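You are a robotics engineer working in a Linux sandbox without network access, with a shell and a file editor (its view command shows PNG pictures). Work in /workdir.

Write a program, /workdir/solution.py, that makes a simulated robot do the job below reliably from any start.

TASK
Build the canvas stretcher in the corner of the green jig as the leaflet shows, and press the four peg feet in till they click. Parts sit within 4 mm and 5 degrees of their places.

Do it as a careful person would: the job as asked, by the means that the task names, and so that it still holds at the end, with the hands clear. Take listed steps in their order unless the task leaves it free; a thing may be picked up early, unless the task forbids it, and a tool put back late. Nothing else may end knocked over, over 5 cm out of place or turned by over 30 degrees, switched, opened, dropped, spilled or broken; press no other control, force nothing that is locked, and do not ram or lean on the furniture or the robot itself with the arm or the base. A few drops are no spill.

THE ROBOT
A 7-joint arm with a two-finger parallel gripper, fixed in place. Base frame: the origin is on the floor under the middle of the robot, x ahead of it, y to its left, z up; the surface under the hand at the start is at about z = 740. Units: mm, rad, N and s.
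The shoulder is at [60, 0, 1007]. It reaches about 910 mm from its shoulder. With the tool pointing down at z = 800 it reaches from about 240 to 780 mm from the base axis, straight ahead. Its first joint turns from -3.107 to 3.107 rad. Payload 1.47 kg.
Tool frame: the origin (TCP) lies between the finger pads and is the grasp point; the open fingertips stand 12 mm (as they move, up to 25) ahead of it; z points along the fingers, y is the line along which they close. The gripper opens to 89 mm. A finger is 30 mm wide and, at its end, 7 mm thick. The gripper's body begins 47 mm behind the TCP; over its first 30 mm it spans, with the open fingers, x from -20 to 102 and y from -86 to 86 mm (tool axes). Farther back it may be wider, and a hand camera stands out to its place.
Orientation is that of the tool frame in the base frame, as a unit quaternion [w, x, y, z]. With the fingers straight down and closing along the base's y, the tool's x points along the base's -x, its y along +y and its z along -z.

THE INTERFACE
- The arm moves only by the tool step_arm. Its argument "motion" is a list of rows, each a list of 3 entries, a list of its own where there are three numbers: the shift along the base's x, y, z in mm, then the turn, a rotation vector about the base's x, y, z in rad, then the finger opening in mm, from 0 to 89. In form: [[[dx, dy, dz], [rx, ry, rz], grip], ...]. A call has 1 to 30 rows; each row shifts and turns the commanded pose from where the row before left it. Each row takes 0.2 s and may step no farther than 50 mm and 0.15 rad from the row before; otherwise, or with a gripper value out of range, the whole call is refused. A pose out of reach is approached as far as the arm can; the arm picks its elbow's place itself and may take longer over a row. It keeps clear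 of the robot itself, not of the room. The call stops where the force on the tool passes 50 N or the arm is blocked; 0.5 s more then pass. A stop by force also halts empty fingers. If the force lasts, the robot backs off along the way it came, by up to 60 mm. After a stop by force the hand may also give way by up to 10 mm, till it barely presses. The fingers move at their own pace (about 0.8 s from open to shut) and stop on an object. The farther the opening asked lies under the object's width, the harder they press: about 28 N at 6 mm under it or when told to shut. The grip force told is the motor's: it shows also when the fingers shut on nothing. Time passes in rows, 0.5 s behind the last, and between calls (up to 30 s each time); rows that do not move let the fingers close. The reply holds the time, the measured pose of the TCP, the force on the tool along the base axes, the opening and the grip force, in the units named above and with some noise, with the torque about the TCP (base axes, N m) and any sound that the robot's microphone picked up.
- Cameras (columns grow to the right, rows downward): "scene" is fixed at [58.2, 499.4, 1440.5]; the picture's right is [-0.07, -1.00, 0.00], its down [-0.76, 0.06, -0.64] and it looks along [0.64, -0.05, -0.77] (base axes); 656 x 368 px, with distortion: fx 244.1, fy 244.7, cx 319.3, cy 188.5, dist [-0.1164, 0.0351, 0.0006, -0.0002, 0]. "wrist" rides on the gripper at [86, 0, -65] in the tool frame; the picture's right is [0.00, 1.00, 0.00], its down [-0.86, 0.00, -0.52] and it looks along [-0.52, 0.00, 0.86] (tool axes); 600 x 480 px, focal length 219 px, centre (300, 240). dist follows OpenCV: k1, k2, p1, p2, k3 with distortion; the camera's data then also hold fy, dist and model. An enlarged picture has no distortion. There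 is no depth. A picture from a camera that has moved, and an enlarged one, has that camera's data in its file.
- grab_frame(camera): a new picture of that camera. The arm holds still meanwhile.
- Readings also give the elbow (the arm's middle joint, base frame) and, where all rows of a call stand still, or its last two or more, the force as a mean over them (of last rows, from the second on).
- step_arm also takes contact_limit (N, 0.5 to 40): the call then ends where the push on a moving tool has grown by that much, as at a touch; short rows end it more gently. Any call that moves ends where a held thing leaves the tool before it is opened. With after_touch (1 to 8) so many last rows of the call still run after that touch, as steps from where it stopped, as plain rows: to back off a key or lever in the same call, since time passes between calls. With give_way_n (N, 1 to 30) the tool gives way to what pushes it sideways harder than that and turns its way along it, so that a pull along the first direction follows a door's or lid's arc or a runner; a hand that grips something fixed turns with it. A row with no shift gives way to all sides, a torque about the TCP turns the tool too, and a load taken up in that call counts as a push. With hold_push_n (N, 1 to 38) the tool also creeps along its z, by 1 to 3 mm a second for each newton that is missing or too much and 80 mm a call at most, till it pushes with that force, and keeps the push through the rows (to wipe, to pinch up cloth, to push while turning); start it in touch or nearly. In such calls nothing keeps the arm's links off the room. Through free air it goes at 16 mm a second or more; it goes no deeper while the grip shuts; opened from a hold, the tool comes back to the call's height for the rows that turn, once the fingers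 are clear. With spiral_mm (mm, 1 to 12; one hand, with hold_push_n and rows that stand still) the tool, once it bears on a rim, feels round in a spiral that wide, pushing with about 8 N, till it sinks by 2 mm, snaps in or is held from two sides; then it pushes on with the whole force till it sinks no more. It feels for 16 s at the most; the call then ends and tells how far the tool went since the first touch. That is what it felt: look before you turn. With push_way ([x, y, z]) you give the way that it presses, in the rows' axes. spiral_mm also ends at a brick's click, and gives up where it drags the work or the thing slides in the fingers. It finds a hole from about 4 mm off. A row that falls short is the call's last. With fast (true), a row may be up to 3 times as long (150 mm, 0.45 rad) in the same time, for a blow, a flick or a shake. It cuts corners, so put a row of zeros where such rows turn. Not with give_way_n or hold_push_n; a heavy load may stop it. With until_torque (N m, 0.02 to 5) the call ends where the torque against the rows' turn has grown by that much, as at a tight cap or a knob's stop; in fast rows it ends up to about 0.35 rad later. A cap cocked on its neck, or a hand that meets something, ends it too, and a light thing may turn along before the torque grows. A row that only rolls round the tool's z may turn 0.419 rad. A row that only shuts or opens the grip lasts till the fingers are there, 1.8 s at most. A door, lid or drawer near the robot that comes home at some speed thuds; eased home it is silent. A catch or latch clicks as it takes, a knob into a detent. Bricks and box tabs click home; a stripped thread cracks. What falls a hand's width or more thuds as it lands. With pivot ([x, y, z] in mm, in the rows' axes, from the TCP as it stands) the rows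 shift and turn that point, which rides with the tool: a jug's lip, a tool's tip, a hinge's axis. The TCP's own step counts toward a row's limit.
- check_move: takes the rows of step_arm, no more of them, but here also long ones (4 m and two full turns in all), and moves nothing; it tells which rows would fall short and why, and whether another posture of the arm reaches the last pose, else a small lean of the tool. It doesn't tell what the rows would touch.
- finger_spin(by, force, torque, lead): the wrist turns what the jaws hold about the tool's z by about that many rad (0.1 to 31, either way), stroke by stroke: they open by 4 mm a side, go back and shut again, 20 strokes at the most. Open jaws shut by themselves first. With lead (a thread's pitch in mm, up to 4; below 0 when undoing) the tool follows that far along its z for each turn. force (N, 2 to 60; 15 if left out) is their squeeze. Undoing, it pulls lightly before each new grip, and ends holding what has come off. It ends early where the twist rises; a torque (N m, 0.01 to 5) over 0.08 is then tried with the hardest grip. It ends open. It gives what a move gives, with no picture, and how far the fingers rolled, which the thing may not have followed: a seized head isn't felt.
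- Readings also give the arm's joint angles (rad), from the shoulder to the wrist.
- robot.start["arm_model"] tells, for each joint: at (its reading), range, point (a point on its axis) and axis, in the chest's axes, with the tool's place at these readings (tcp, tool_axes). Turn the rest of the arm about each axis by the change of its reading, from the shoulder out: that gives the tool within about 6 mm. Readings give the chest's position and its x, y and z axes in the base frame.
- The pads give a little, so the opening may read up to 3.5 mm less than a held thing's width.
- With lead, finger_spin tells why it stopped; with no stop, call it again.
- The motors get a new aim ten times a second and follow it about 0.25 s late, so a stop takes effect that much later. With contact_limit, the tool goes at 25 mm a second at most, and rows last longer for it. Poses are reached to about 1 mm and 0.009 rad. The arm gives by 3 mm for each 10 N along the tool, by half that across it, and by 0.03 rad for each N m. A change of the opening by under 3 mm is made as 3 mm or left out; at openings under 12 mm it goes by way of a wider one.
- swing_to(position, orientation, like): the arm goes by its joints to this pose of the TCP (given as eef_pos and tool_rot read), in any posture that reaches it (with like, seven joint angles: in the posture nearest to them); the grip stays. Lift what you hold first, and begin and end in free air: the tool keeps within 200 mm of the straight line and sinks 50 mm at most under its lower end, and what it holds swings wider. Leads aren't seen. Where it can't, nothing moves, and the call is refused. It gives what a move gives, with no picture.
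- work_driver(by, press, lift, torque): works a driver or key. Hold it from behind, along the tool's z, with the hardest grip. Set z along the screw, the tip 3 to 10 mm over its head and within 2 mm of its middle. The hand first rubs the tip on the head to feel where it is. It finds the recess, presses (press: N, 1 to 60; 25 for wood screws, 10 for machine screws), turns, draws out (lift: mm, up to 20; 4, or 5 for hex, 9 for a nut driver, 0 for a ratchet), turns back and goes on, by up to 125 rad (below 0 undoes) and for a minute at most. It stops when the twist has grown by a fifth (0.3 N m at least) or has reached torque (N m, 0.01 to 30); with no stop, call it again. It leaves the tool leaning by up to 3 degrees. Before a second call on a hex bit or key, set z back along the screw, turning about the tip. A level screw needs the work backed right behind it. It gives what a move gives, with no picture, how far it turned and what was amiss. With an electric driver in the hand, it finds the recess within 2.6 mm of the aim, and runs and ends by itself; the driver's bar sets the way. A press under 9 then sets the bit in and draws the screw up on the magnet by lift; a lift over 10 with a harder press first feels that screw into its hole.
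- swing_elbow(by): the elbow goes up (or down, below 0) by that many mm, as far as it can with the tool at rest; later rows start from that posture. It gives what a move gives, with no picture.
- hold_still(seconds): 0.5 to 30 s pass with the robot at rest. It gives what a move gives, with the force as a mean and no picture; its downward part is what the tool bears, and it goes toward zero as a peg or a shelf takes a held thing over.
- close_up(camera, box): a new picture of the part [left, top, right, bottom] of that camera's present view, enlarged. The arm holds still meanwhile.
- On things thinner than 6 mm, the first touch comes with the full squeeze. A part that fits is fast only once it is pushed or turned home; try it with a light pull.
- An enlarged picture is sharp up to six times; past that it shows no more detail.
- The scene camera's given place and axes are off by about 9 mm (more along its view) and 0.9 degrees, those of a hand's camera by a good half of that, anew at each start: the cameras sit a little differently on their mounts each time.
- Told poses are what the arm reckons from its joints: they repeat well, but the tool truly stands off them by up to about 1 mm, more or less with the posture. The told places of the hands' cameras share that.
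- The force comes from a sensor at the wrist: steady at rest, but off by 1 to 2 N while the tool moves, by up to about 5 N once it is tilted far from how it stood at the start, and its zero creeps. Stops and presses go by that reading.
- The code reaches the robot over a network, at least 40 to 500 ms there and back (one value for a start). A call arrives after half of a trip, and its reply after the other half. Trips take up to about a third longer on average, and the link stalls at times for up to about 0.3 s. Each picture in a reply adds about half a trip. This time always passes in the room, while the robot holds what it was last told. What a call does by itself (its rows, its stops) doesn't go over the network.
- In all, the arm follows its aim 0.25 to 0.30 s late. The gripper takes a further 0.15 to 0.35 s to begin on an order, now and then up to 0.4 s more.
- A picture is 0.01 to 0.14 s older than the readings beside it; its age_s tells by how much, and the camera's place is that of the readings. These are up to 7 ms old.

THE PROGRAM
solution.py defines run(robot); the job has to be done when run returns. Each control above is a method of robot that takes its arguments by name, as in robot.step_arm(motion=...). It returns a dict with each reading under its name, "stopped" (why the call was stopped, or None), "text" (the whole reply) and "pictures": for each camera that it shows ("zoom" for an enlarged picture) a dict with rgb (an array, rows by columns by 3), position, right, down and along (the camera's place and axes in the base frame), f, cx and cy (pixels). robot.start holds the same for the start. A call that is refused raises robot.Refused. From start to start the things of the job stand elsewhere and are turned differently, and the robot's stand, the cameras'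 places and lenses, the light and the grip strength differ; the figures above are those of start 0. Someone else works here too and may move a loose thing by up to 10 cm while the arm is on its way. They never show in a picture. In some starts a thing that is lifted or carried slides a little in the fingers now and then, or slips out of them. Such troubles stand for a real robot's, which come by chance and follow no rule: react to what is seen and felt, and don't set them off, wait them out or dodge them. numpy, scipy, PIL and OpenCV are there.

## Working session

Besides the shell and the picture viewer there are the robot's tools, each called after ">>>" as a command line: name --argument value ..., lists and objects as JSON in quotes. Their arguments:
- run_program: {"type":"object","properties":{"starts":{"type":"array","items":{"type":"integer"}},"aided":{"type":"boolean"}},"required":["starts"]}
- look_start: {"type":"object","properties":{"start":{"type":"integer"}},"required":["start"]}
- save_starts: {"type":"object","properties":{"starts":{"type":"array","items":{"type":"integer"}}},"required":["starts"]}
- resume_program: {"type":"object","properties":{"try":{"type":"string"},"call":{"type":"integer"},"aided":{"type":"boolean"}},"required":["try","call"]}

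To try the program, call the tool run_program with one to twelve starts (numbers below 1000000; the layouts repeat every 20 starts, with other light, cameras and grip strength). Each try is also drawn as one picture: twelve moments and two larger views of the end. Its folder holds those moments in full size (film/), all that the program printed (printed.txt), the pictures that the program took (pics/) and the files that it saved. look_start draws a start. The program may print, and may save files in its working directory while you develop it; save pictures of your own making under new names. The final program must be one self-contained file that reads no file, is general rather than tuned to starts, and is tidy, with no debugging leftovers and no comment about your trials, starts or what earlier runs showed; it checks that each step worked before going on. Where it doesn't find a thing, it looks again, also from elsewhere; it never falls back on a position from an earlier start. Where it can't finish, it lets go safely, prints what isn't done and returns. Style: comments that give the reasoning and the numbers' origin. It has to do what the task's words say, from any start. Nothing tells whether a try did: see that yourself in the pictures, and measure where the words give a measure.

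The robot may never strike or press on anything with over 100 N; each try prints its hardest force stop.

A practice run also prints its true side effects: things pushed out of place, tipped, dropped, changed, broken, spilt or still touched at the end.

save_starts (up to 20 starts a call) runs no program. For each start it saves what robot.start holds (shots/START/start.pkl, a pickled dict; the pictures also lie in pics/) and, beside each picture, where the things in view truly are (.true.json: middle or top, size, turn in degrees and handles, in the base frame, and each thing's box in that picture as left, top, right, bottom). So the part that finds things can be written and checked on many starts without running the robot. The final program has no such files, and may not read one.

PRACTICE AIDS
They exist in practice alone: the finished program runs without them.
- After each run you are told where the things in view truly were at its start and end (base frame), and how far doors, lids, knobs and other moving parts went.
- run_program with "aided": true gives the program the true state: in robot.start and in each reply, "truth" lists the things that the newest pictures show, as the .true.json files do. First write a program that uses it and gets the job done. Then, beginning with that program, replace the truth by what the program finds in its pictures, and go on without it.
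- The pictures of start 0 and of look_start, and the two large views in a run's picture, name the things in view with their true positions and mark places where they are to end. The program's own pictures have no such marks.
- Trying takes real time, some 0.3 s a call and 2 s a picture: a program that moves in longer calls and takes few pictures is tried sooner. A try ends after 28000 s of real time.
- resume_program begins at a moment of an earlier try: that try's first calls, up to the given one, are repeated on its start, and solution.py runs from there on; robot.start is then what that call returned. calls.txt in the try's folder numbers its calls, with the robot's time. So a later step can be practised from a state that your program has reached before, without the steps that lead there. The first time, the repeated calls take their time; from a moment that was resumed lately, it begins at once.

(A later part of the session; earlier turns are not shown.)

```bash
cd /workdir && wc -l parts/*.py && cat parts/1_geom.py parts/2_arm.py
```

```text
   153 parts/1_geom.py
   227 parts/2_arm.py
   174 parts/3_things.py
   213 parts/4_vision.py
   120 parts/4_wood.py
   113 parts/4_x_pegs.py
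    73 parts/4_y_fixtures.py
   300 parts/5_bench.py
   313 parts/6_hand.py
   336 parts/7_job.py
    15 parts/dev_collect.py
    26 parts/dev_fine.py
   111 parts/dev_log.py
     6 parts/dev_run.py
    69 parts/explore_lib.py
  2249 total
"""Build the canvas stretcher in the corner of the green jig and press its four peg feet in.

The leaflet's order is kept: a long bar into the corner, the two short bars, the cross brace,
the second long bar, the pegs. Every part is found with the wrist camera by fitting a model of
it to the pictures, is looked at again just before it is gripped, and is measured once it has
been let go. Units are mm, rad and N.
"""
import itertools
from contextlib import suppress
from functools import partial

import cv2
import numpy as np
from scipy.ndimage import gaussian_filter1d, map_coordinates
from scipy.optimize import least_squares
from scipy.spatial.transform import Rotation

DEG = np.pi / 180
X, Y, Z = np.eye(3)


class Trouble(Exception):
    """A step did not work; the text says what was amiss."""


class NoWay(Trouble):
    """The arm found no way to where it was to go."""


# ---------------------------------------------------------------------------------------------
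# Poses and boxes
# ---------------------------------------------------------------------------------------------

def rot(turn):
    return cv2.Rodrigues(np.asarray(turn, float))[0]


def turn_between(start, end):
    """The rotation vector, in the base's axes, that takes one orientation to another."""
    return Rotation.from_matrix(end @ start.T).as_rotvec()


def length(vector):
    return float(np.linalg.norm(vector))


def unit(vectors):
    return vectors / np.maximum(np.linalg.norm(vectors, axis=-1, keepdims=True), 1e-9)


def wrap(angle):
    return (angle + np.pi) % (2 * np.pi) - np.pi


def bearing(vector):
    return float(np.arctan2(vector[1], vector[0]))


class Pose:
    """A frame: its origin p and its axes, the columns of R. Called on points, it maps them out."""

    def __init__(self, p, R=np.eye(3)):
        self.p, self.R = np.array(p, float), np.array(R, float)
        self.x, self.y, self.z = self.R.T

    def __call__(self, points):
        return np.asarray(points, float) @ self.R.T + self.p

    def __matmul__(self, other):
        return Pose(self(other.p), self.R @ other.R)

    def local(self, points):
        return (np.asarray(points, float) - self.p) @ self.R

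    def inverse(self):
        return Pose(-self.p @ self.R, self.R.T)

    def moved(self, shift, turn=(0, 0, 0)):
        """Shifted, and turned about its own origin, along the base's axes."""
        return Pose(self.p + shift, rot(turn) @ self.R)

    def at_height(self, z):
        return Pose([self.p[0], self.p[1], z], self.R)

    def towards(self, other, share):
        return self.moved(share * (other.p - self.p), share * turn_between(self.R, other.R))


def level(p, yaw=0.0):
    return Pose(p, rot(yaw * Z))


def along_axis(p, axis):
    """A frame whose x is the given axis and whose y is level."""
    x = unit(np.asarray(axis, float))
    y = unit(np.cross(Z, x)) if abs(x[2]) < 0.9999 else Y
    return Pose(p, np.column_stack([x, y, np.cross(x, y)]))


def boxes(pose, spans):
    """Boxes from spans (x0, x1, y0, y1, z0, z1) in a frame: rows of middle, 3 axes, half sizes."""
    spans = np.array(spans, float).reshape(-1, 3, 2)
    result = np.empty((len(spans), 5, 3))
    result[:, 0] = pose(spans.mean(2))
    result[:, 1:4] = pose.R.T
    result[:, 4] = np.abs(spans[:, :, 1] - spans[:, :, 0]) / 2
    return result


def joined(box_sets):
    return np.concatenate([np.empty((0, 5, 3)), *box_sets])


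def corners(box_set):
    signs = np.array(list(itertools.product((-1, 1), repeat=3)))
    return (box_set[:, None, 0] + (signs * box_set[:, None, 4]) @ box_set[:, 1:4]).reshape(-1, 3)


def gap(first, second, most=60.0):
    """The least gap between two sets of boxes by separating axes; below 0 where they overlap."""
    apart = first[:, None, 0] - second[None, :, 0]
    outside = np.abs(np.einsum("nmk,mak->nma", apart, second[:, 1:4])) - second[:, 4]
    i, j = np.nonzero(outside.max(2) - np.linalg.norm(first[:, 4], axis=1)[:, None] < most)
    if not len(i):
        return most
    a, b = first[i], second[j]
    across = np.cross(a[:, 1:4, None], b[:, None, 1:4]).reshape(-1, 9, 3)
    across[np.linalg.norm(across, axis=2) < 1e-4] = Z
    axes = np.concatenate([a[:, 1:4], b[:, 1:4], unit(across)], axis=1)
    free = np.abs(axes @ apart[i, j][:, :, None])
    for box in (a, b):
        free -= np.abs(axes @ box[:, 1:4].transpose(0, 2, 1)) @ box[:, 4, :, None]
    return min(most, float(free.max(1).min()))


def blocked(eye, points, box_set, grow=0.0):
    """Which points cannot be seen from the eye because a box is in the way."""
    hidden = np.zeros(len(points), bool)
    for box in box_set:
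        start = box[1:4] @ (eye - box[0])
        way = (points - eye) @ box[1:4].T
        way[np.abs(way) < 1e-9] = 1e-9
        one, other = (-box[4] - grow - start) / way, (box[4] + grow - start) / way
        enter, leave = np.minimum(one, other).max(1), np.maximum(one, other).min(1)
        hidden |= (enter < leave) & (enter < 1) & (leave > 0)
    return hidden


def inside(points, box_set):
    offsets = np.einsum("nmk,mak->nma", points[:, None] - box_set[None, :, 0], box_set[:, 1:4])
    return (np.abs(offsets) < box_set[:, 4]).all(2).any(1)


# ---------------------------------------------------------------------------------------------
# The hand and the arm
# ---------------------------------------------------------------------------------------------

OPEN = 89.0
PAD_HALF_WIDTH, PAD_THICKNESS = 15.0, 7.0
# The wrist camera in the tool frame (columns: right, down, along) and its picture, as specified.
CAMERA = Pose([86, 0, -65], np.array([[0, 1, 0], [-0.856, 0, -0.517], [-0.517, 0, 0.856]]).T)
PICTURE_SIZE, FOCAL_LENGTH = np.array([600, 480]), 219.0
# The hand's outline in the tool frame, measured in side views of it: the body in two steps,
# the box on its back, then the camera's stalk and the camera.
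HAND_BODY = [(-23, 29, -52, 52, -90, -47), (-38, 38, -52, 52, -185, -90), (-58, -30, -18, 18, -121, -82)]
HAND_CAMERA = [(30, 90, -7, 7, -128, -85), (73, 111, -15, 15, -102, -66)]


def tip(opening):
    """How far the fingertips stand ahead of the TCP: they swing on links. Measured by touch."""
    return float(np.interp(opening, [0, 22, 34, 44, 60, 89], [24.6, 25.4, 25.0, 24.0, 21.3, 12.5]))


def fingertip_spans(opening):
    """The two pads and the narrower plates behind them, which end 10 mm short of the tips."""
    half, end = opening / 2, tip(opening)
    return [span for side in (-1, 1) for span in (
        (-PAD_HALF_WIDTH, PAD_HALF_WIDTH, side * half, side * (half + PAD_THICKNESS), end - 40, end),
        (-10, 10, side * half, side * (half + 13.5), end - 48, end - 10))]


def link_spans(opening):
    """The links that carry the fingers; they bulge outward towards the body."""
    half, end = opening / 2, tip(opening)
    return [span for side in (-1, 1) for span in (
        (-15, 15, side * min(half, 14), side * (half + 32), end - 75, end - 43),
        (-9, 9, side * 30, side * min(half + 53, 88), end - 100, end - 56))]


def hand_boxes(pose, opening):
    return boxes(pose, fingertip_spans(opening) + link_spans(opening) + HAND_BODY + HAND_CAMERA)


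def aimed(heading, lean=0.0):
    """A tool orientation: the camera looks along the heading, and the fingers lean that way."""
    return rot(heading * Z) @ rot(-lean * Y) @ np.diag([-1.0, 1.0, -1.0])


def heading_of(pose):
    return bearing(np.cross(pose.y, Z))


class Arm:
    """The robot's controls, with a model of its joints to choose postures by."""

    def __init__(self, robot):
        self.robot = robot
        model, chest = robot.start["arm_model"], np.array(robot.start["chest position"])
        self.model_angles, self.ranges = np.array(model["at"]), np.array(model["range"])
        self.points, self.axes = np.array(model["point"]) + chest, unit(np.array(model["axis"]))
        self.model_tool = Pose(np.array(model["tcp"]) + chest, np.array(model["tool_axes"]).T)
        self.shoulder = self.points[0]
        self.reply = robot.start
        # Rows add to the commanded pose, which is not told, so it is kept track of here.
        self.aim, self.opening = self.pose, OPEN

    @property
    def pose(self):
        w, x, y, z = self.reply["tool_rot"]
        return Pose(self.reply["eef_pos"], Rotation.from_quat([x, y, z, w]).as_matrix())

    @property
    def angles(self):
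        return np.array(self.reply["joint angles"])

    @property
    def width(self):
        return self.reply["width"]

    @property
    def force(self):
        return np.array(self.reply["wrist_force"])

    def outward(self, point):
        """The level direction from the shoulder to a point."""
        return unit((point - self.shoulder) * [1, 1, 0])

    def forward(self, angles):
        """The tool's pose, and a point and the axis of each joint, at these joint angles."""
        R, shift = np.eye(3), np.zeros(3)
        points, axes = np.empty((7, 3)), np.empty((7, 3))
        for i, turn in enumerate(angles - self.model_angles):
            points[i], axes[i] = R @ self.points[i] + shift, R @ self.axes[i]
            R = R @ rot(turn * self.axes[i])
            shift = points[i] - R @ self.points[i]
        return Pose(shift, R) @ self.model_tool, points, axes

    def solve(self, goal, seed):
        """Joint angles for a pose by damped Newton steps. Joint 3, the elbow's swing, stays put."""
        angles, free = np.array(seed, float), [0, 1, 3, 4, 5, 6]
        for _ in range(40):
            tool, points, axes = self.forward(angles)
            # 300 mm, about a link's length, count as much as a radian.
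            error = np.r_[(goal.p - tool.p) / 300, turn_between(tool.R, goal.R)]
            if np.abs(error).max() < 2e-3:
                return wrap(angles)
            jacobian = np.vstack([np.cross(axes, tool.p - points).T / 300, axes.T])[:, free]
            step = jacobian.T @ np.linalg.solve(jacobian @ jacobian.T + 2e-3 * np.eye(6), error)
            angles[free] += step * min(1.0, 0.5 / np.abs(step).max())
        return None

    def strain(self, angles):
        """How awkward a posture is; infinite where it leaves no room for the small moves."""
        if angles is None:
            return np.inf
        room = np.minimum(angles - self.ranges[:, 0], self.ranges[:, 1] - angles)
        # By the arm model the elbow is straight at 0.4 rad of joint 4, and the wrist at 0 of joint 6.
        if room.min() < 0.15 or angles[3] < 0.55:
            return np.inf
        return float(2 * np.maximum(0.6 - room, 0).sum() + abs(angles[2]) + 0.15 * abs(angles[4])
                     + 2 * max(1.0 - angles[3], 0) + 2 * max(0.4 - abs(angles[5]), 0) + 0.3 * (angles[5] < 0))

    def postures(self, goal):
        """The postures that reach a pose, the easiest first; the elbow swings out only if it must."""
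        azimuth, found = bearing(self.outward(goal.p)), []
        for swings in ((0.0,), (-0.7, 0.7)):
            for swing, (roll, bend) in itertools.product(swings, ((0, 1.0), (-1.5, 1.2), (1.5, 1.2), (0, -0.8))):
                angles = self.solve(goal, [azimuth, 0.3, swing, 1.8, roll, bend, 0.0])
                if np.isfinite(self.strain(angles)) and all(length(angles - other) > 0.1 for other in found):
                    found.append(angles)
            if found:
                break
        return sorted(found, key=self.strain)

    def track(self, path, angles):
        """The postures along a path, or None where the joints would have to jump or run out."""
        postures = []
        for pose in path:
            before, angles = angles, self.solve(pose, angles)
            if not np.isfinite(self.strain(angles)) or np.abs(angles - before).max() > 0.6:
                return None
            postures.append(angles)
        return postures

    def link_boxes(self, angles):
        """The wrist and the forearm as boxes: their housings are about 90 mm thick."""
        tool, points, _ = self.forward(angles)
        chain = [tool([0, 0, -185]), tool([0, 0, -250]), points[5], points[3]]
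        return joined(boxes(along_axis(a, b - a), [(-back, length(b - a) + 40, -45, 45, -45, 45)])
                      for a, b, back in zip(chain, chain[1:], (0, 40, 40)))

    def _rows(self, path, opening):
        return [[(b.p - a.p).tolist(), turn_between(a.R, b.R).tolist(), float(opening)]
                for a, b in zip([self.aim] + path, path)]

    def line(self, goal, step=40.0, start=None):
        """Poses along the straight way to a goal, within a row's limits of 50 mm and 0.15 rad."""
        start = start or self.aim
        count = int(np.ceil(max(length(goal.p - start.p) / step, length(turn_between(start.R, goal.R)) / 0.13, 1)))
        return [start.towards(goal, (i + 1) / count) for i in range(count)]

    def can_follow(self, path):
        """Asks the robot whether it could follow a path; it takes 30 rows, but long ones."""
        keep = np.unique(np.linspace(0, len(path) - 1, 30).round().astype(int))
        reply = self.robot.check_move(motion=self._rows([path[i] for i in keep], self.opening))
        return "would fall short" not in reply

    def follow(self, path, touch=None):
        """Follows a path. Returns True if it ended early at a touch of that many newtons."""
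        limit = {} if touch is None else {"contact_limit": float(touch)}
        for first in range(0, len(path), 30):
            part, start = path[first:first + 30], self.aim
            self.reply = self.robot.step_arm(motion=self._rows(part, self.opening), **limit)
            stopped = self.reply["stopped"] or self.reply.get("out of reach, approached as far as the arm can")
            if not stopped:
                self.aim = part[-1]
            elif "as much as was asked" in stopped:
                # The commanded pose is then on the rows' line, level with where the tool got to.
                way = part[-1].p - start.p
                self.aim = start.towards(part[-1], (self.pose.p - start.p) @ way / max(way @ way, 1e-9))
                return True
            else:
                self.aim = self.pose
                raise Trouble(stopped)
        return False

    def move(self, goal, step=40.0, touch=None):
        return self.follow(self.line(goal, step), touch)

    def shift(self, by, step=40.0, touch=None):
        return self.move(self.aim.moved(by), step, touch)

    def true_up(self, *ways):
        """Takes up the tool's error, except along these ways, so that the next move makes it good.

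        The arm answers only once its aim is 1 mm off, so an error cannot be nudged out on the spot.
        """
        self.aim = self.pose.moved(sum(((self.aim.p - self.pose.p) @ way) * way for way in ways))

    def arrive(self, goal, way, run=3.0):
        """Comes to a goal along a way, true across it to about 0.3 mm."""
        far, near = goal.moved(-2 * run * way), goal.moved(-run * way)
        self.follow(self.line(far, 15) + self.line(near, 1, far))
        self.true_up(way)
        self.move(goal, step=1)

    def swing(self, goal, posture, splits=2):
        """Goes by the joints. A swing that the robot refuses is tried again in halves."""
        x, y, z, w = Rotation.from_matrix(goal.R).as_quat().tolist()
        try:
            self.reply = self.robot.swing_to(position=goal.p.tolist(), orientation=[w, x, y, z], like=posture.tolist())
        except self.robot.Refused as refusal:
            if not splits:
                raise NoWay(str(refusal)) from None
            halfway = (self.angles + posture) / 2
            self.swing(self.forward(halfway)[0], halfway, splits - 1)
            self.swing(goal, posture, splits - 1)
            return
        self.aim = self.pose
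        if self.reply["stopped"]:
            raise Trouble(self.reply["stopped"])

    def grip(self, opening):
        """Opens or shuts the fingers and returns the width that they come to."""
        if abs(opening - self.opening) > 0.5:
            self.opening = opening
            self.follow([self.aim])
        return self.width
```

```bash
cd /workdir && cat parts/6_hand.py
```

```text
# ---------------------------------------------------------------------------------------------
# Picking up, carrying and setting down
# ---------------------------------------------------------------------------------------------

HOVER = 45.0        # the open fingers wait this far over their grip, well over all that lies about
TOUCH = 3.0         # N: over the 2 N that the sensor is off in motion, under the 7 N that slide the jig


class Grip:
    """A way to take a part: the tool's pose in the part's frame, and the openings on and off it."""

    def __init__(self, hold, width, opening, cost):
        self.hold, self.width, self.opening, self.cost = hold, width, opening, cost


def bar_grips(bar, depths=(14.5, 9.5)):
    """Grips across a bar, best at its middle, upright, deep, and with the fingers well open."""
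    upright = Pose([0, 0, 0], rot(-bar.on_edge * np.pi / 2 * X))
    width, height = (THICK, bar.kind.width) if bar.on_edge else (bar.kind.width, THICK)
    last = int((bar.kind.half_body - 17) // 16)
    for heading, place, lean, depth, room in itertools.product(
            (0, np.pi), 16 * np.arange(-last, last + 1), np.array([0, 12, -12, 24, -24]) * DEG, depths, (24, 16, 9)):
        R = aimed(heading, lean)
        # The depth is that of the pads' lowest corner.
        tips = np.array([place, 0, height / 2 - depth + PAD_HALF_WIDTH * abs(np.sin(lean))])
        cost = abs(place) / 60 + 2.5 * abs(lean) + (14.5 - depth) / 8 + (24 - room) / 20
        yield Grip(upright @ Pose(tips - tip(width) * R[:, 2], R), width, width + room, cost)


def peg_grip(R, spot, on_pad, width, room, cost):
    """A grip on a lying peg that puts a spot of its axis on the pads: so far off their middle, and from their tips."""
    return Grip(Pose(spot * X - R @ [on_pad[0], 0, tip(width) - on_pad[1]], R), width, width + room, cost + (22 - room) / 20)


def planting_grips():
    """Grips across a lying peg that leave its pin free, and the camera on top once the pin points down.

    The fingers lean so that the hand then clears the frame. The pads' lowest corner skims the table,
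    and so they bear on both the head and the flange.
    """
    grips = []
    for (rank, lean), room in itertools.product(enumerate((22, 26, 18, 31)), (22, 14, 8)):
        R = aimed(0, lean * DEG)
        over_tips = (PEG_RADIUS - 1.5 - PAD_HALF_WIDTH * np.sin(lean * DEG)) * Z @ R
        grips.append(peg_grip(R, 3, (over_tips[0], -over_tips[2]), 2 * PEG_RADIUS, room, rank / 4))
    return grips


def shifting_grips(peg):
    """Any grips that get a peg out of an awkward place, such as against the rack or over a board's edge."""
    across = 2 * PEG_RADIUS
    if peg.on_head:
        return [Grip(Pose([tip(across) - 4, 0, 0], rot(angle * DEG * X) @ rot(-np.pi / 2 * Y)), across, across + 22, 0)
                for angle in range(0, 360, 45)]
    # Heading, spot, width, how far aside the pads may stand, and cost: across the middle, the head
    # or the flange; end to end; and aslant, from the head's rim to the flange's on the other side.
    ways = [(0, 0, across, 0, 0.0), (0, -11, across, 11.5, 0.6), (0, 11, across, 11.5, 0.6),
            (90, (PEG_HEAD + PEG_POINT) / 2, PEG_POINT - PEG_HEAD, 11.5, 0.9), (45, 1, 34, 8, 1.5), (-45, 1, 34, 8, 1.5)]
    # However the peg slopes, the fingers close along a level line.
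    return [peg_grip(peg.slope.T @ aimed((heading + about) * DEG, lean * DEG), spot, (aside, depth), width, room,
                     cost + abs(lean) / 30 + abs(aside) / 15 + (7.5 - depth) / 4)
            for (heading, spot, width, most, cost), about, lean, aside, depth, room in itertools.product(
                ways, (0, 180), (0, 15, -15, 30, -30, -45, -60), (0, 8, -8, 11.5, -11.5), (7.5, 5.5, 3.8), (22, 10))
            if abs(aside) <= most]


def turning_path(start, end, other_way):
    """Poses 20 mm or 0.1 rad apart that turn about the vertical the short way round, or the other way."""
    turn = wrap(heading_of(end) - heading_of(start))
    rest = turn_between(start.R, rot(-turn * Z) @ end.R)
    turn -= other_way * 2 * np.pi * np.sign(turn)
    count = int(np.ceil(max(length(end.p - start.p) / 20, np.hypot(turn, length(rest)) / 0.1, 1)))
    return [Pose(start.p + share * (end.p - start.p), rot(share * turn * Z) @ rot(share * rest) @ start.R)
            for share in np.arange(1, count + 1) / count]


class Handler(Bench):
    """Moves parts about the bench."""

    def __init__(self, robot):
        super().__init__(robot)
        self.failed = []        # the tool's poses in grips that did not work

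    def crowding(self, pose, opening, part, sink=0.0):
        """How tight it is for the hand at a pose: 0 with room to spare, infinite where it would hit.

        All but the fingertips are taken to sink by so much more.
        """
        hand = hand_boxes(pose, opening)
        hand[4:, 0] -= sink * Z
        room = gap(hand, self.things(but=part), 10)
        if room < 1.2 or gap(hand[:4], self.floors(), 5) < 0.8 or gap(hand[4:], self.floors(), 5) < 4:
            return np.inf
        # A cloth gives way and is known only roughly, so it may be brushed if nothing else will do.
        return max(7 - room, 0) / 3 + max(5 - gap(hand, self.cloths, 5), 0) / 6

    def choose_grip(self, part, grips, goals, carried=True, sink=0.0):
        """The easiest grip with room for the hand where the part lies and at a goal, and a way between.

        Returns the grip, the posture for it and the goal, or None.
        """
        options = []
        for grip in grips:
            pose = part.pose @ grip.hold
            cost = grip.cost + self.crowding(pose, grip.opening, part)
            cost += sum(length(pose.p - other.p) < 5 and length(pose.R - other.R) < 0.1 for other in self.failed)
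            options += [(cost, grip, goal) for goal in goals if np.isfinite(cost)]
        obstacles, postures, best = joined([self.floors(), self.things(but=part)]), {}, (np.inf, None)

        def posture_at(pose):
            key = tuple(np.r_[pose.p / 12, 20 * pose.R.ravel()].round())     # poses this close share a posture
            if key not in postures:
                postures[key] = self.posture_for(pose, obstacles)
            return postures[key]

        for cost, grip, goal in sorted(options, key=lambda option: option[0]):
            if cost > best[0] - 0.25:
                break
            start, end = part.pose @ grip.hold, goal @ grip.hold
            cost += self.arm.strain(posture_at(start))
            if cost < best[0]:
                cost += self.crowding(end, grip.width + 12, part, sink)
            if cost < best[0]:
                cost += self.arm.strain(posture_at(end))
            if cost < best[0] - 0.05 and (not carried or self.carry_path(part, grip.hold, grip.width, start, posture_at(start), goal)):
                best = cost, (grip, posture_at(start), goal)
        return best[1]

    def carry_path(self, part, hold, width, start, posture, goal, check=None):
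        """The lowest clear path from a grip to over a goal, so that a part that slips has not far to fall."""
        obstacles, inside_hand = joined([self.floors(), self.things(but=part)]), hold.inverse()
        middle = self.jig([0, -40, 0])
        for height in self.jig.p[2] + np.array([26, 39, 57, 80, 115]):
            if height < max(goal.p[2] + 12, (start @ inside_hand).p[2] - 1):
                continue
            # The path is that of the part, with the tool's orientation.
            first, last = Pose((start @ inside_hand).p, start.R).at_height(height), Pose(goal.p, goal.R @ hold.R).at_height(height)
            by_middle = [Pose(middle, R).at_height(height) for R in (last.R, first.R)]
            for other_way, stops in itertools.product((False, True), ([], by_middle[:1], by_middle[1:])):
                legs = zip([first] + stops, stops + [last])
                path = [first] + [pose for a, b in legs for pose in turning_path(a, b, other_way and a.R is not b.R and not np.allclose(a.R, b.R))]
                path = [pose.moved(-pose.R @ inside_hand.p) for pose in path]
                loads = (joined([hand_boxes(pose, width), part.boxes(pose @ inside_hand)]) for pose in path[1:])
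                if any(gap(load, obstacles, 8) < 7 or gap(load, self.cloths, 1) < -12 for load in loads):
                    continue
                path = self.arm.line(path[0], 12, start) + path[1:]
                postures = self.arm.track(path, posture)
                if postures and all(gap(self.arm.link_boxes(angles), obstacles, 16) > 12 for angles in postures[::3]):
                    if check is None or check(path):
                        return path
        return None

    def pick_up(self, part, grip, posture):
        """Grips a loose part, after a last look from just over it."""
        arm = self.arm
        self.failed.append(part.pose @ grip.hold)
        arm.grip(grip.opening)
        hover = (part.pose @ grip.hold).moved(HOVER * part.up)
        self.travel(hover, arm.solve(hover, posture))
        shot, before = self.shoot(corners(part.boxes())), part.pose
        if isinstance(part, Bar):
            mark, fitted = fit_bar([shot], part, self.things(but=part), LEVEL_WAYS, (5, 2.5, 1.2))
        else:
            mark, fitted = fit_peg_at_height(shot, part)
        if mark < 0.55 or length(fitted.pose.p - before.p) > 7:
            raise Trouble(f"the {part.name} is not where it was")
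        part.pose = before.moved(fitted.pose.p - before.p) if stands(part) else fitted.pose
        pose = part.pose @ grip.hold
        if isinstance(part, Bar) or stands(part):
            self.lower_round(part, pose)
        else:       # the fingertips go right down to get well round the peg, but they reach out as they shut
            self.lower_round(part, pose.moved(4 * Z))
            reach = tip(grip.width) - tip(grip.opening)
            if arm.shift(-(7 + reach) * Z, step=0.6, touch=TOUCH - 0.5) and reach > 1.5:
                arm.shift(reach * Z)
        self.close_on(part, grip.width)
        # Shutting draws the part to the middle between the pads.
        seen, planned = (arm.pose.inverse() @ part.pose).p, grip.hold.inverse()
        self.held = part, Pose([seen[0], planned.p[1], seen[2]], planned.R)
        self.loose.remove(part)
        self.failed.pop()

    def lower_round(self, part, pose):
        """Lowers the open fingers round a part, feeling for anything in their way."""
        arm = self.arm
        arm.arrive(pose.moved(28 * part.up), -part.up)
        if arm.move(pose, step=3, touch=TOUCH + 1):
            if (arm.pose.p - pose.p) @ part.up > 3:
                raise Trouble(f"the fingers met something beside the {part.name}")
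            arm.shift(1.5 * part.up)     # it was the table

    def close_on(self, part, width):
        # The pads give, so the opening may read up to 3.5 mm less than the width.
        least = 2 * PEG_RADIUS if isinstance(part, Peg) else width      # a peg taken aslant may turn straight
        if not least - 5.5 < self.arm.grip(0) < width + 2.5:
            self.arm.grip(min(max(width, self.arm.width) + 10, OPEN))
            raise Trouble(f"the fingers did not close on the {part.name}")

    def carry(self, goal):
        """Carries the held part to over a goal."""
        arm, (part, inside_hand) = self.arm, self.held
        width = arm.width
        path = self.carry_path(part, inside_hand.inverse(), width, arm.aim, arm.angles, goal, arm.can_follow)
        if path is None:
            raise NoWay(f"no way to carry the {part.name}")
        arm.follow(path)
        if arm.width < width - 6:
            raise Trouble(f"the {part.name} has slipped out")

    def measure_held_bar(self):
        """Sees how the held bar lies in the fingers now: it may have slid."""
        bar = self.held[0]
        bar.pose = self.arm.pose @ self.held[1]
        mark, fitted = fit_held_bar(self.shoot(corners(bar.boxes())), bar)
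        if mark > 0.65:
            self.held = bar, self.arm.pose.inverse() @ fitted.pose

    def set_down(self, goal):
        """Lowers the held part on to what is under a goal, by feel, and lets go of it."""
        arm, (part, inside_hand) = self.arm, self.held
        pose = goal @ inside_hand.inverse()
        arm.move(pose.at_height(max(arm.aim.p[2], pose.p[2] + 8)), step=15)
        if not arm.move(pose.moved(4 * Z), step=4, touch=TOUCH + 1):
            arm.shift(-10 * Z, step=0.8, touch=TOUCH)
        if arm.pose.p[2] - pose.p[2] > 8:
            arm.shift(15 * Z)
            raise Trouble(f"something is in the {part.name}'s way")
        self.let_go()

    def let_go(self):
        """Opens the fingers by 7 mm a side and lifts them clear."""
        arm, (part, inside_hand) = self.arm, self.held
        part.pose, self.held = arm.pose @ inside_hand, None
        self.loose.append(part)
        arm.grip(min(arm.width + 14, OPEN))
        if abs(arm.pose.y[2]) > 0.4:    # the part leans on the lower pad, which would stand it up again
            arm.shift(-22 * arm.pose.z, step=2)
        arm.shift(HOVER * Z, step=15)

    def lay_bys(self, part, on_jig):
        """Places with room for a part on the boards, and perhaps on the jig: the roomy and near ones.

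        A part that stands is tilted there beyond its balance (28 degrees for a bar), to sink on to its side.
        """
        if isinstance(part, Bar):
            tilts = [rot(angle * DEG * X) for angle in ((48, 132) if part.on_edge else (0,))]
        else:
            tilts = [rot(-35 * DEG * Y) if part.on_head else part.slope if abs(part.pose.x[2]) < 0.5 else np.eye(3)]
        rests = [Pose(-corners(part.boxes(Pose([0, 0, 0], R)))[:, 2].min() * Z, R) for R in tilts]
        things, options = joined([self.things(but=part), self.cloths]), []
        for slab in joined([self.boards] + [boxes(self.jig, [JIG_PLATE])] * on_jig):
            top = Pose(slab[0] + slab[4, 2] * Z, slab[1:4].T)
            for x, y, quarter, rest in itertools.product(range(-120, 121, 15), range(-120, 121, 15), range(4), rests):
                pose = top @ level([x, y, 0], quarter * np.pi / 2) @ rest
                margin = (slab[4] - np.abs(top.local(corners(part.boxes(pose)))))[:, :2].min()
                # A peg may roll, so it is kept farther from the slab's edge than a bar.
                room = min(margin + (25 if isinstance(part, Bar) else -20), gap(part.boxes(pose), things, 28) if margin > -20 else 0)
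                if room > 9:
                    options.append((length(pose.p - part.pose.p) / 40 - room, pose))
        places = []
        for _, pose in sorted(options, key=lambda option: option[0]):
            if all(length(pose.p - other.p) > 50 or length(pose.R - other.R) > 0.1 for other in places):
                places.append(pose)
        return places[:24]

    def put_aside(self, part, on_jig, serves=None):
        """Lays a loose part down in a free place that serves. Returns False if there is no way to."""
        grips, places = list(bar_grips(part)) if isinstance(part, Bar) else shifting_grips(part), self.lay_bys(part, on_jig)
        while plan := self.choose_grip(part, grips, places):
            grip, posture, place = plan
            if serves is None or serves(part.at_rest(place)):
                stood = stands(part)
                self.pick_up(part, grip, posture)
                self.carry(place)
                self.set_down(place)
                part.pose = part.at_rest(place)
                if stood:
                    self.survey()
                return True
            places.remove(place)
        return False

    def free_hand(self):
        """After a mishap: lets go of what the fingers hold, without dropping it, and lifts them clear."""
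        arm = self.arm
        arm.follow([arm.aim])       # gives fingers that have lost their part the time to shut
        if self.held and arm.width > 8:
            self._lay_held_down()
        self.held = None
        if arm.opening == 0 and arm.width > 8:
            arm.grip(min(arm.width + 10, OPEN))
        if arm.aim.p[2] < self.table + 100:
            arm.shift(HOVER * Z, step=15)
        arm.grip(OPEN)

    def _lay_held_down(self):
        arm, (part, inside_hand) = self.arm, self.held
        part.pose, hold = arm.pose @ inside_hand, inside_hand.inverse()
        for place in self.lay_bys(part, on_jig=True):
            # The pads may reach a little lower than a peg that has slid between them.
            if np.isfinite(self.crowding(place.moved(4 * Z) @ hold, arm.width + 12, part)):
                with suppress(NoWay):
                    self.carry(place)
                    return self.set_down(place)
        # With no way to a free place, it is lowered on to whatever is under it.
        arm.shift(-(arm.aim.p[2] - self.table) * Z, step=3, touch=TOUCH)
        return self.let_go()


def stands(part):
    return part.on_edge if isinstance(part, Bar) else part.on_head
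```

```bash
cd /workdir && cat parts/7_job.py
```

```text
# ---------------------------------------------------------------------------------------------
# The job
# ---------------------------------------------------------------------------------------------

# The first long bar's place on the jig, 1 mm off the short fence so that nothing rubs on that.
# Its y points out of its mortise, and its x to the left.
CORNER = level([JIG_FENCES[1][1] + LONG.half + 1.0, JIG_FENCES[0][2] - LONG.width / 2, THICK / 2], np.pi)
HALF_DEPTH = LONG.width / 2 + SHORT.half_body       # from a long bar's middle line to the frame's
PEG_HEIGHT = PEG_SEAT - PEG_HEAD                    # of a peg that is home, over the frame
RUB = 4.0                   # N: on a peg that seeks its hole; its friction is then too little to drag the frame
HARDEST_PRESS = 45.0        # N: the most that a push fit takes, and under the 50 N at which the arm stops


class Member:
    """One of the frame's bars. Its place is in the first bar's frame.

    Its berth is where it is set down, from its place along the jig's axes: 10 mm short of its joints.
    """

    def __init__(self, name, kind, place, berth):
        self.name, self.kind, self.place, self.berth = name, kind, place, np.array([*berth, 0])
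        self.begin(None)

    def begin(self, bar):
        self.bar, self.home, self.slides = bar, False, 0
        self.grips = []                 # the grip that it was last slid with
        self.bias = Pose([0, 0, 0])     # where the arm feels the bar, from where the camera sees it


class Foot:
    """One of the frame's corners, at one end of a long bar, and the peg in it."""

    def __init__(self, name, member, end):
        self.name, self.member, self.end = name, member, end
        self.peg, self.home, self.presses = None, False, 0

    @property
    def hole(self):
        return self.member.bar.pose([self.end * LONG.hole, 0, THICK / 2])


class Job(Handler):
    """The leaflet's steps."""

    def __init__(self, robot):
        super().__init__(robot)
        self.members = [Member("first long bar", LONG, Pose([0, 0, 0]), (5, -22)),
                        Member("left short bar", SHORT, level([LONG.hole, HALF_DEPTH, 0], np.pi / 2), (5, -44)),
                        Member("right short bar", SHORT, level([-LONG.hole, HALF_DEPTH, 0], np.pi / 2), (0, -44)),
                        Member("cross brace", BRACE, level([0, HALF_DEPTH, 0], np.pi / 2), (0, -22)),
                        Member("second long bar", LONG, level([0, 2 * HALF_DEPTH, 0], np.pi), (0, -44))]
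        # The far pegs go in first, so that the hand need not reach over the near ones.
        first, second = self.members[0], self.members[-1]
        self.feet = [Foot("far left peg", first, 1), Foot("far right peg", first, -1),
                     Foot("near left peg", second, -1), Foot("near right peg", second, 1)]
        self.ready = False

    def work(self, mishaps=20):
        """Does the job. After a mishap it frees the hand, looks at everything anew and goes on."""
        for left in range(mishaps, -1, -1):
            try:
                self.free_hand()
                if not self.ready:
                    self.set_up()
                    self.ready = True
                self.survey()
                self.check_frame()
                self.note_planted()
                for _ in range(60):     # the job takes some 25 steps
                    if not self.next_step():
                        break
                return
            except (Trouble, self.robot.Refused) as trouble:
                if not left:
                    raise
                print(f"Looking again: {trouble}.")

    def undone(self):
        return [step.name for step in self.members + self.feet if not step.home]

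    def next_step(self):
        """Does the first thing that is not yet as the leaflet shows. Returns False if nothing is left to do."""
        member = next((member for member in self.members if not member.home), None)
        foot = next((foot for foot in self.feet if not foot.home and foot.presses < 3), None)
        if member:
            if self.clear_jig(but=None if member.bar else member.kind.name):
                return True
            self.slide(member) if member.bar else self.bring(member)
        elif foot:
            self.press(foot) if foot.peg else self.plant(foot)
        return bool(member or foot)

    def clear_jig(self, but):
        """Takes a part that has strayed on to the jig back to a board. Returns True if it has moved one."""
        for part in self.loose:
            if part.name != but and gap(part.boxes(), boxes(self.jig, [(-132, 140, -130, 122, 0, 60)])) < 0:
                self.inspect(part)
                if self.put_aside(part, on_jig=False):
                    return True
        return False

    def fetch(self, name, grips_for, goals, sink=0.0):
        """Carries a loose part to over one of the goals, and returns that goal.

        A part that lies awkwardly is only laid down better, and None is returned.
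        """
        def plan_for(part):
            return not stands(part) and self.choose_grip(part, grips_for(part), goals, sink=sink)

        def serves(part, place):
            before, part.pose = part.pose, place
            plan, part.pose = plan_for(part), before
            return plan

        parts = sorted((part for part in self.loose if part.name == name), key=lambda part: length(part.pose.p - self.jig.p))
        for part in parts:
            self.inspect(part)
            plan = plan_for(part)
            if plan:
                grip, posture, goal = plan
                self.pick_up(part, grip, posture)
                self.carry(goal)
                return goal
            if self.put_aside(part, on_jig=True, serves=None if stands(part) else partial(serves, part)):
                return None
        raise Trouble(f"there is no way to take a {name}" if parts else f"no {name} is to be seen")

    # ----- the frame

    def place_of(self, member):
        first = self.members[0]
        return self.jig @ CORNER if member is first else first.bar.pose @ member.place

    def check_frame(self):
        """Measures the work, and marks which bars are home."""
        lost = self.measure_work()
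        if lost:
            # A bar that is gone has to be fetched anew. A closed frame cannot have lost one.
            for member in self.members[self.built.index(lost[0]):] * (not any(foot.peg for foot in self.feet)):
                if member.bar:
                    self.built.remove(member.bar)
                    member.begin(None)
            raise Trouble(f"the {lost[0].name} is not to be seen on the jig")
        for member in (member for member in self.members if member.bar):
            ends = np.outer((-1, 1), X) * (member.kind.hole or member.kind.half)
            right, far, _ = ((member.bar.pose(ends) - self.place_of(member)(ends)) @ self.jig.R).T
            # The second long bar shuts the joints of the bars between, and hides their ends.
            shut_in = member.kind is not LONG and self.members[-1].bar
            miss = max(np.abs(right).max(), 0 if shut_in else -far.min())
            # A pin finds its way through holes up to 1.6 mm apart. What is home is not moved for a trifle.
            trifle = 2.0 if member is self.members[0] else 1.5
            member.home = miss < (trifle if member.home else 0.9) + 0.2 * max(member.slides - 4, 0)

    def bring(self, member):
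        """Fetches a bar and sets it down in its berth."""
        berth, about = self.place_of(member).moved(self.jig.R @ member.berth), level([0, 0, 0], np.pi)
        goal = self.fetch(member.kind.name, bar_grips, [berth] if member.kind is LONG else [berth, berth @ about])
        if goal:
            bar = self.held[0]
            self.measure_held_bar()
            self.set_down(goal)
            bar.pose = level([*bar.pose.p[:2], berth.p[2]], bearing(bar.pose.x if goal is berth else -bar.pose.x))
            self.loose.remove(bar)
            self.built.append(bar)
            member.begin(bar)
            self.check_frame()

    def slide(self, member):
        """Takes a bar on the jig by its upper part, lines it up with its place and slides it home."""
        arm, bar, place, inward = self.arm, member.bar, self.place_of(member), self.jig.y
        if member.slides > 11:
            raise Trouble(f"the {member.name} will not go home")
        grips = [grip for grip in bar_grips(bar, depths=(7.5,)) if grip.opening == grip.width + 24]
        plan = self.choose_grip(bar, grips + member.grips, [place], carried=False)
        member.slides += 1
        if not plan:
            raise NoWay(f"there is no room to take hold of the {member.name}")
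        grip, posture, _ = plan
        member.grips = [Grip(grip.hold, grip.width, grip.opening, cost=-1)]     # the bias holds for this grip
        # A bar with tenons is first only set straight, clear of the fence, to learn the bias.
        rehearsal = member.kind is not LONG and member.slides == 1
        if rehearsal:
            place = place.moved(2 * self.jig.x + ((bar.pose.p - place.p) @ inward) * inward)
        start, end = (pose @ member.bias @ grip.hold for pose in (bar.pose, place))
        lined_up = end.moved(((start.p - end.p) @ inward) * inward)
        # Shutting the fingers draws the bar to their middle, by up to 6 mm, more finely than the arm could nudge it.
        taken = lined_up.moved(((start.p - lined_up.p) @ bar.pose.x) * bar.pose.x)
        taken = start.towards(taken, 6 / max(length(taken.p - start.p) + 40 * length(turn_between(start.R, taken.R)), 6))
        arm.grip(grip.opening)
        self.travel(taken.moved(HOVER * Z), arm.solve(taken.moved(HOVER * Z), posture))
        self.lower_round(bar, taken.moved(-5 * inward))
        arm.arrive(taken, inward, 2.5)
        self.close_on(bar, grip.width)
        # The bar just skims the plate: the arm's error of half a millimetre downward would feel like a touch.
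        height = arm.pose.p[2] + 0.6
        self._slide_held(lined_up.at_height(height), end.at_height(height), push=not rehearsal)
        felt = arm.pose @ grip.hold.inverse()
        bar.pose = level([*felt.p[:2], place.p[2]], bearing(felt.x)) @ member.bias.inverse()
        arm.grip(grip.opening)
        arm.shift(HOVER * Z, step=15)
        self.check_frame()
        turn = wrap(bearing(felt.x) - bearing(bar.pose.x))
        member.bias = level([0, np.clip(bar.pose.local(felt.p)[1], -3, 3), 0], np.clip(turn, -0.02, 0.02))

    def _slide_held(self, lined_up, end, push):
        """Slides along the jig till the end is reached or, with a push, felt. A touch on the way ends it."""
        arm, inward = self.arm, self.jig.y
        way = (end.p - lined_up.p) @ inward
        off = length((lined_up.p - arm.aim.p)[:2]) + 100 * length(turn_between(arm.aim.R, lined_up.R))
        if off > 0.8 and arm.move(lined_up, step=1.5, touch=TOUCH):
            return
        if way > 12:
            if arm.move(lined_up.moved(3 * inward), step=1, touch=TOUCH):
                return
            arm.true_up(inward, Z)
            if arm.move(lined_up.moved(7 * inward), step=1, touch=TOUCH):
                return
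        if way > 5 and arm.move(end.moved(-3.5 * inward), step=1.8, touch=TOUCH):
            return
        if push:
            arm.move(end.moved(2.5 * inward), step=0.4, touch=TOUCH)

    # ----- the pegs

    def plant(self, foot):
        """Fetches a peg and stands it in a corner's hole."""
        pin_down = [self.jig.R @ rot(angle * DEG * Z) @ rot(np.pi / 2 * Y) for angle in range(0, 360, 30)]
        goals = [Pose(foot.hole + (PEG_POINT + 1) * Z, R) for R in pin_down]
        if not self.fetch(Peg.name, lambda _: planting_grips(), goals, sink=9.0):
            return
        peg = self.held[0]
        if not any(self._feel_in(self._aim_peg(foot.hole)) for _ in range(3)):
            raise Trouble(f"the {foot.name} does not find its hole")
        self.let_go()       # it sinks on by itself, till its catch bears
        self._seat(peg, foot)

    def note_planted(self):
        """A peg that a survey has found upright over a corner's hole stands in it."""
        for foot, part in itertools.product(self.feet, list(self.loose)):
            if (foot.member.bar and not foot.peg and part.name == Peg.name and abs(part.pose.x[2]) > 0.8
                    and length(part.pose.p - foot.hole - (PEG_SEAT + 2) * Z) < 6):
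                self._seat(part, foot)

    def _seat(self, peg, foot):
        self.loose.remove(peg)
        self.built.append(peg)
        foot.peg, peg.pose = peg, along_axis(foot.hole + (PEG_SEAT + 2) * Z, -Z)

    def _feel_in(self, at_rim):
        """Lowers the held peg till the pads meet the frame, 5 to 9 mm on. Returns False if its pin stays outside.

        The pin's round end slides in from about 1.2 mm off. From farther it is rubbed round till it does.
        """
        arm = self.arm
        room = corners(boxes(at_rim, fingertip_spans(arm.width)))[:, 2].min() - (self.jig.p[2] + THICK)
        if room < 4:
            raise Trouble("the peg has slid too far back between the pads")
        well_in = at_rim.p[2] - min(room - 1.8, 6.0)
        arm.arrive(at_rim.moved(4 * Z), -Z)
        unloaded, steps = arm.force[2], 0
        arm.move(at_rim.moved(-9 * Z), step=0.7, touch=TOUCH - 0.5)
        for _ in range(40):
            if arm.pose.p[2] < well_in:
                return True
            push = arm.force[2] - unloaded
            steps += push > RUB - 1     # the spiral waits while the pin sinks
            # Its steps and its turns lie 1.3 mm apart. Once the pin is in, the hand goes where it leads.
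            aim = at_rim.moved(0.73 * np.sqrt(steps) * rot(3.54 * np.sqrt(steps) * Z) @ X)
            if arm.pose.p[2] < at_rim.p[2] - 3.5 and push < RUB - 1:
                aim = Pose(arm.pose.p, at_rim.R)
            arm.move(aim.at_height(arm.aim.p[2] - np.clip(0.5 * (RUB - push), -1, 1.5)))
        return False

    def _aim_peg(self, hole):
        """The tool's pose that puts the held peg upright with its point on a hole, from a picture of both."""
        arm, peg = self.arm, self.held[0]
        for _ in range(3):
            # From this height the hole shows between the fingers, under the peg.
            arm.shift((hole[2] + 62 - (arm.aim @ self.held[1]).p[2]) * Z, step=15)
            peg.pose = arm.pose @ self.held[1]
            shot = self.shoot(np.vstack([corners(peg.boxes()), hole + 12 * np.array([X, -X, Y, -Y])]))
            mark, fitted = fit_held_peg(shot, peg)
            if mark < 0.6:
                raise Trouble("the peg has shifted in the fingers")
            inside_hand = arm.pose.inverse() @ fitted.pose
            self.held = peg, inside_hand
            share, seen = fit_hole(shot, hole, fitted.boxes())
            R = rot(np.cross(fitted.pose.x, -Z)) @ arm.pose.R
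            at_rim = Pose((seen if share > 0.6 else hole) - R @ inside_hand([PEG_POINT, 0, 0]), R)
            over = at_rim.moved((62 - PEG_POINT) * Z)
            if share > 0.6 and length(over.p - arm.pose.p) < 6 and length(turn_between(arm.pose.R, R)) < 5 * DEG:
                return at_rim
            arm.move(over, step=15)
        raise Trouble("the hole is not to be seen under the peg")

    def press(self, foot):
        """Presses a peg home with the shut fingertips, a few newtons at a time, till it clicks."""
        arm, hole = self.arm, foot.hole
        arm.grip(0)
        overs = [Pose(hole + (PEG_HEIGHT + 25 + tip(0)) * Z, aimed(heading * DEG)) for heading in range(0, 360, 30)]
        over = min(overs, key=lambda pose: arm.strain(self.posture_for(pose)) + self.crowding(pose.moved(-25 * Z), 0, foot.peg)
                   + 0.1 * length(turn_between(arm.aim.R, pose.R)))
        self.travel(over)
        if not arm.shift(-30 * Z, step=1, touch=TOUCH - 0.5):
            self.built.remove(foot.peg)
            foot.peg = None
            raise Trouble(f"the {foot.name} does not stand in its hole")
        foot.presses += 1
        unloaded, touched = arm.force, arm.aim
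        for _ in range(45):
            push = arm.force - unloaded
            if foot.home or push[2] > HARDEST_PRESS or arm.pose.p[2] < over.p[2] - 30:
                break
            # The arm bends outward under the load; giving way to the side keeps the push straight.
            arm.shift(np.r_[np.clip(0.25 * push[:2], -1.5, 1.5), -2.0 if push[2] < HARDEST_PRESS - 9 else -1.0])
            foot.home = any(sound in str(arm.reply.get("heard")) for sound in ("snap", "click"))
        # The load is taken off the way it came, or the fingertips would drag the frame along.
        arm.follow(arm.line(touched, 3) + arm.line(over, 15, touched))
        arm.grip(OPEN)
        if not foot.home:       # the holes under it may be out of line: the bars are judged strictly again
            for member in self.members[1:]:
                member.home = False
        self.check_frame()


def run(robot):
    job = Job(robot)
    try:
        job.work()
    except (Trouble, robot.Refused) as trouble:
        print(f"Giving up: {trouble}.")
        with suppress(Trouble, robot.Refused):
            job.free_hand()
    print("Not done: " + ", ".join(job.undone()) + "." if job.undone() else "The stretcher is built and its four pegs have clicked in.")
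```

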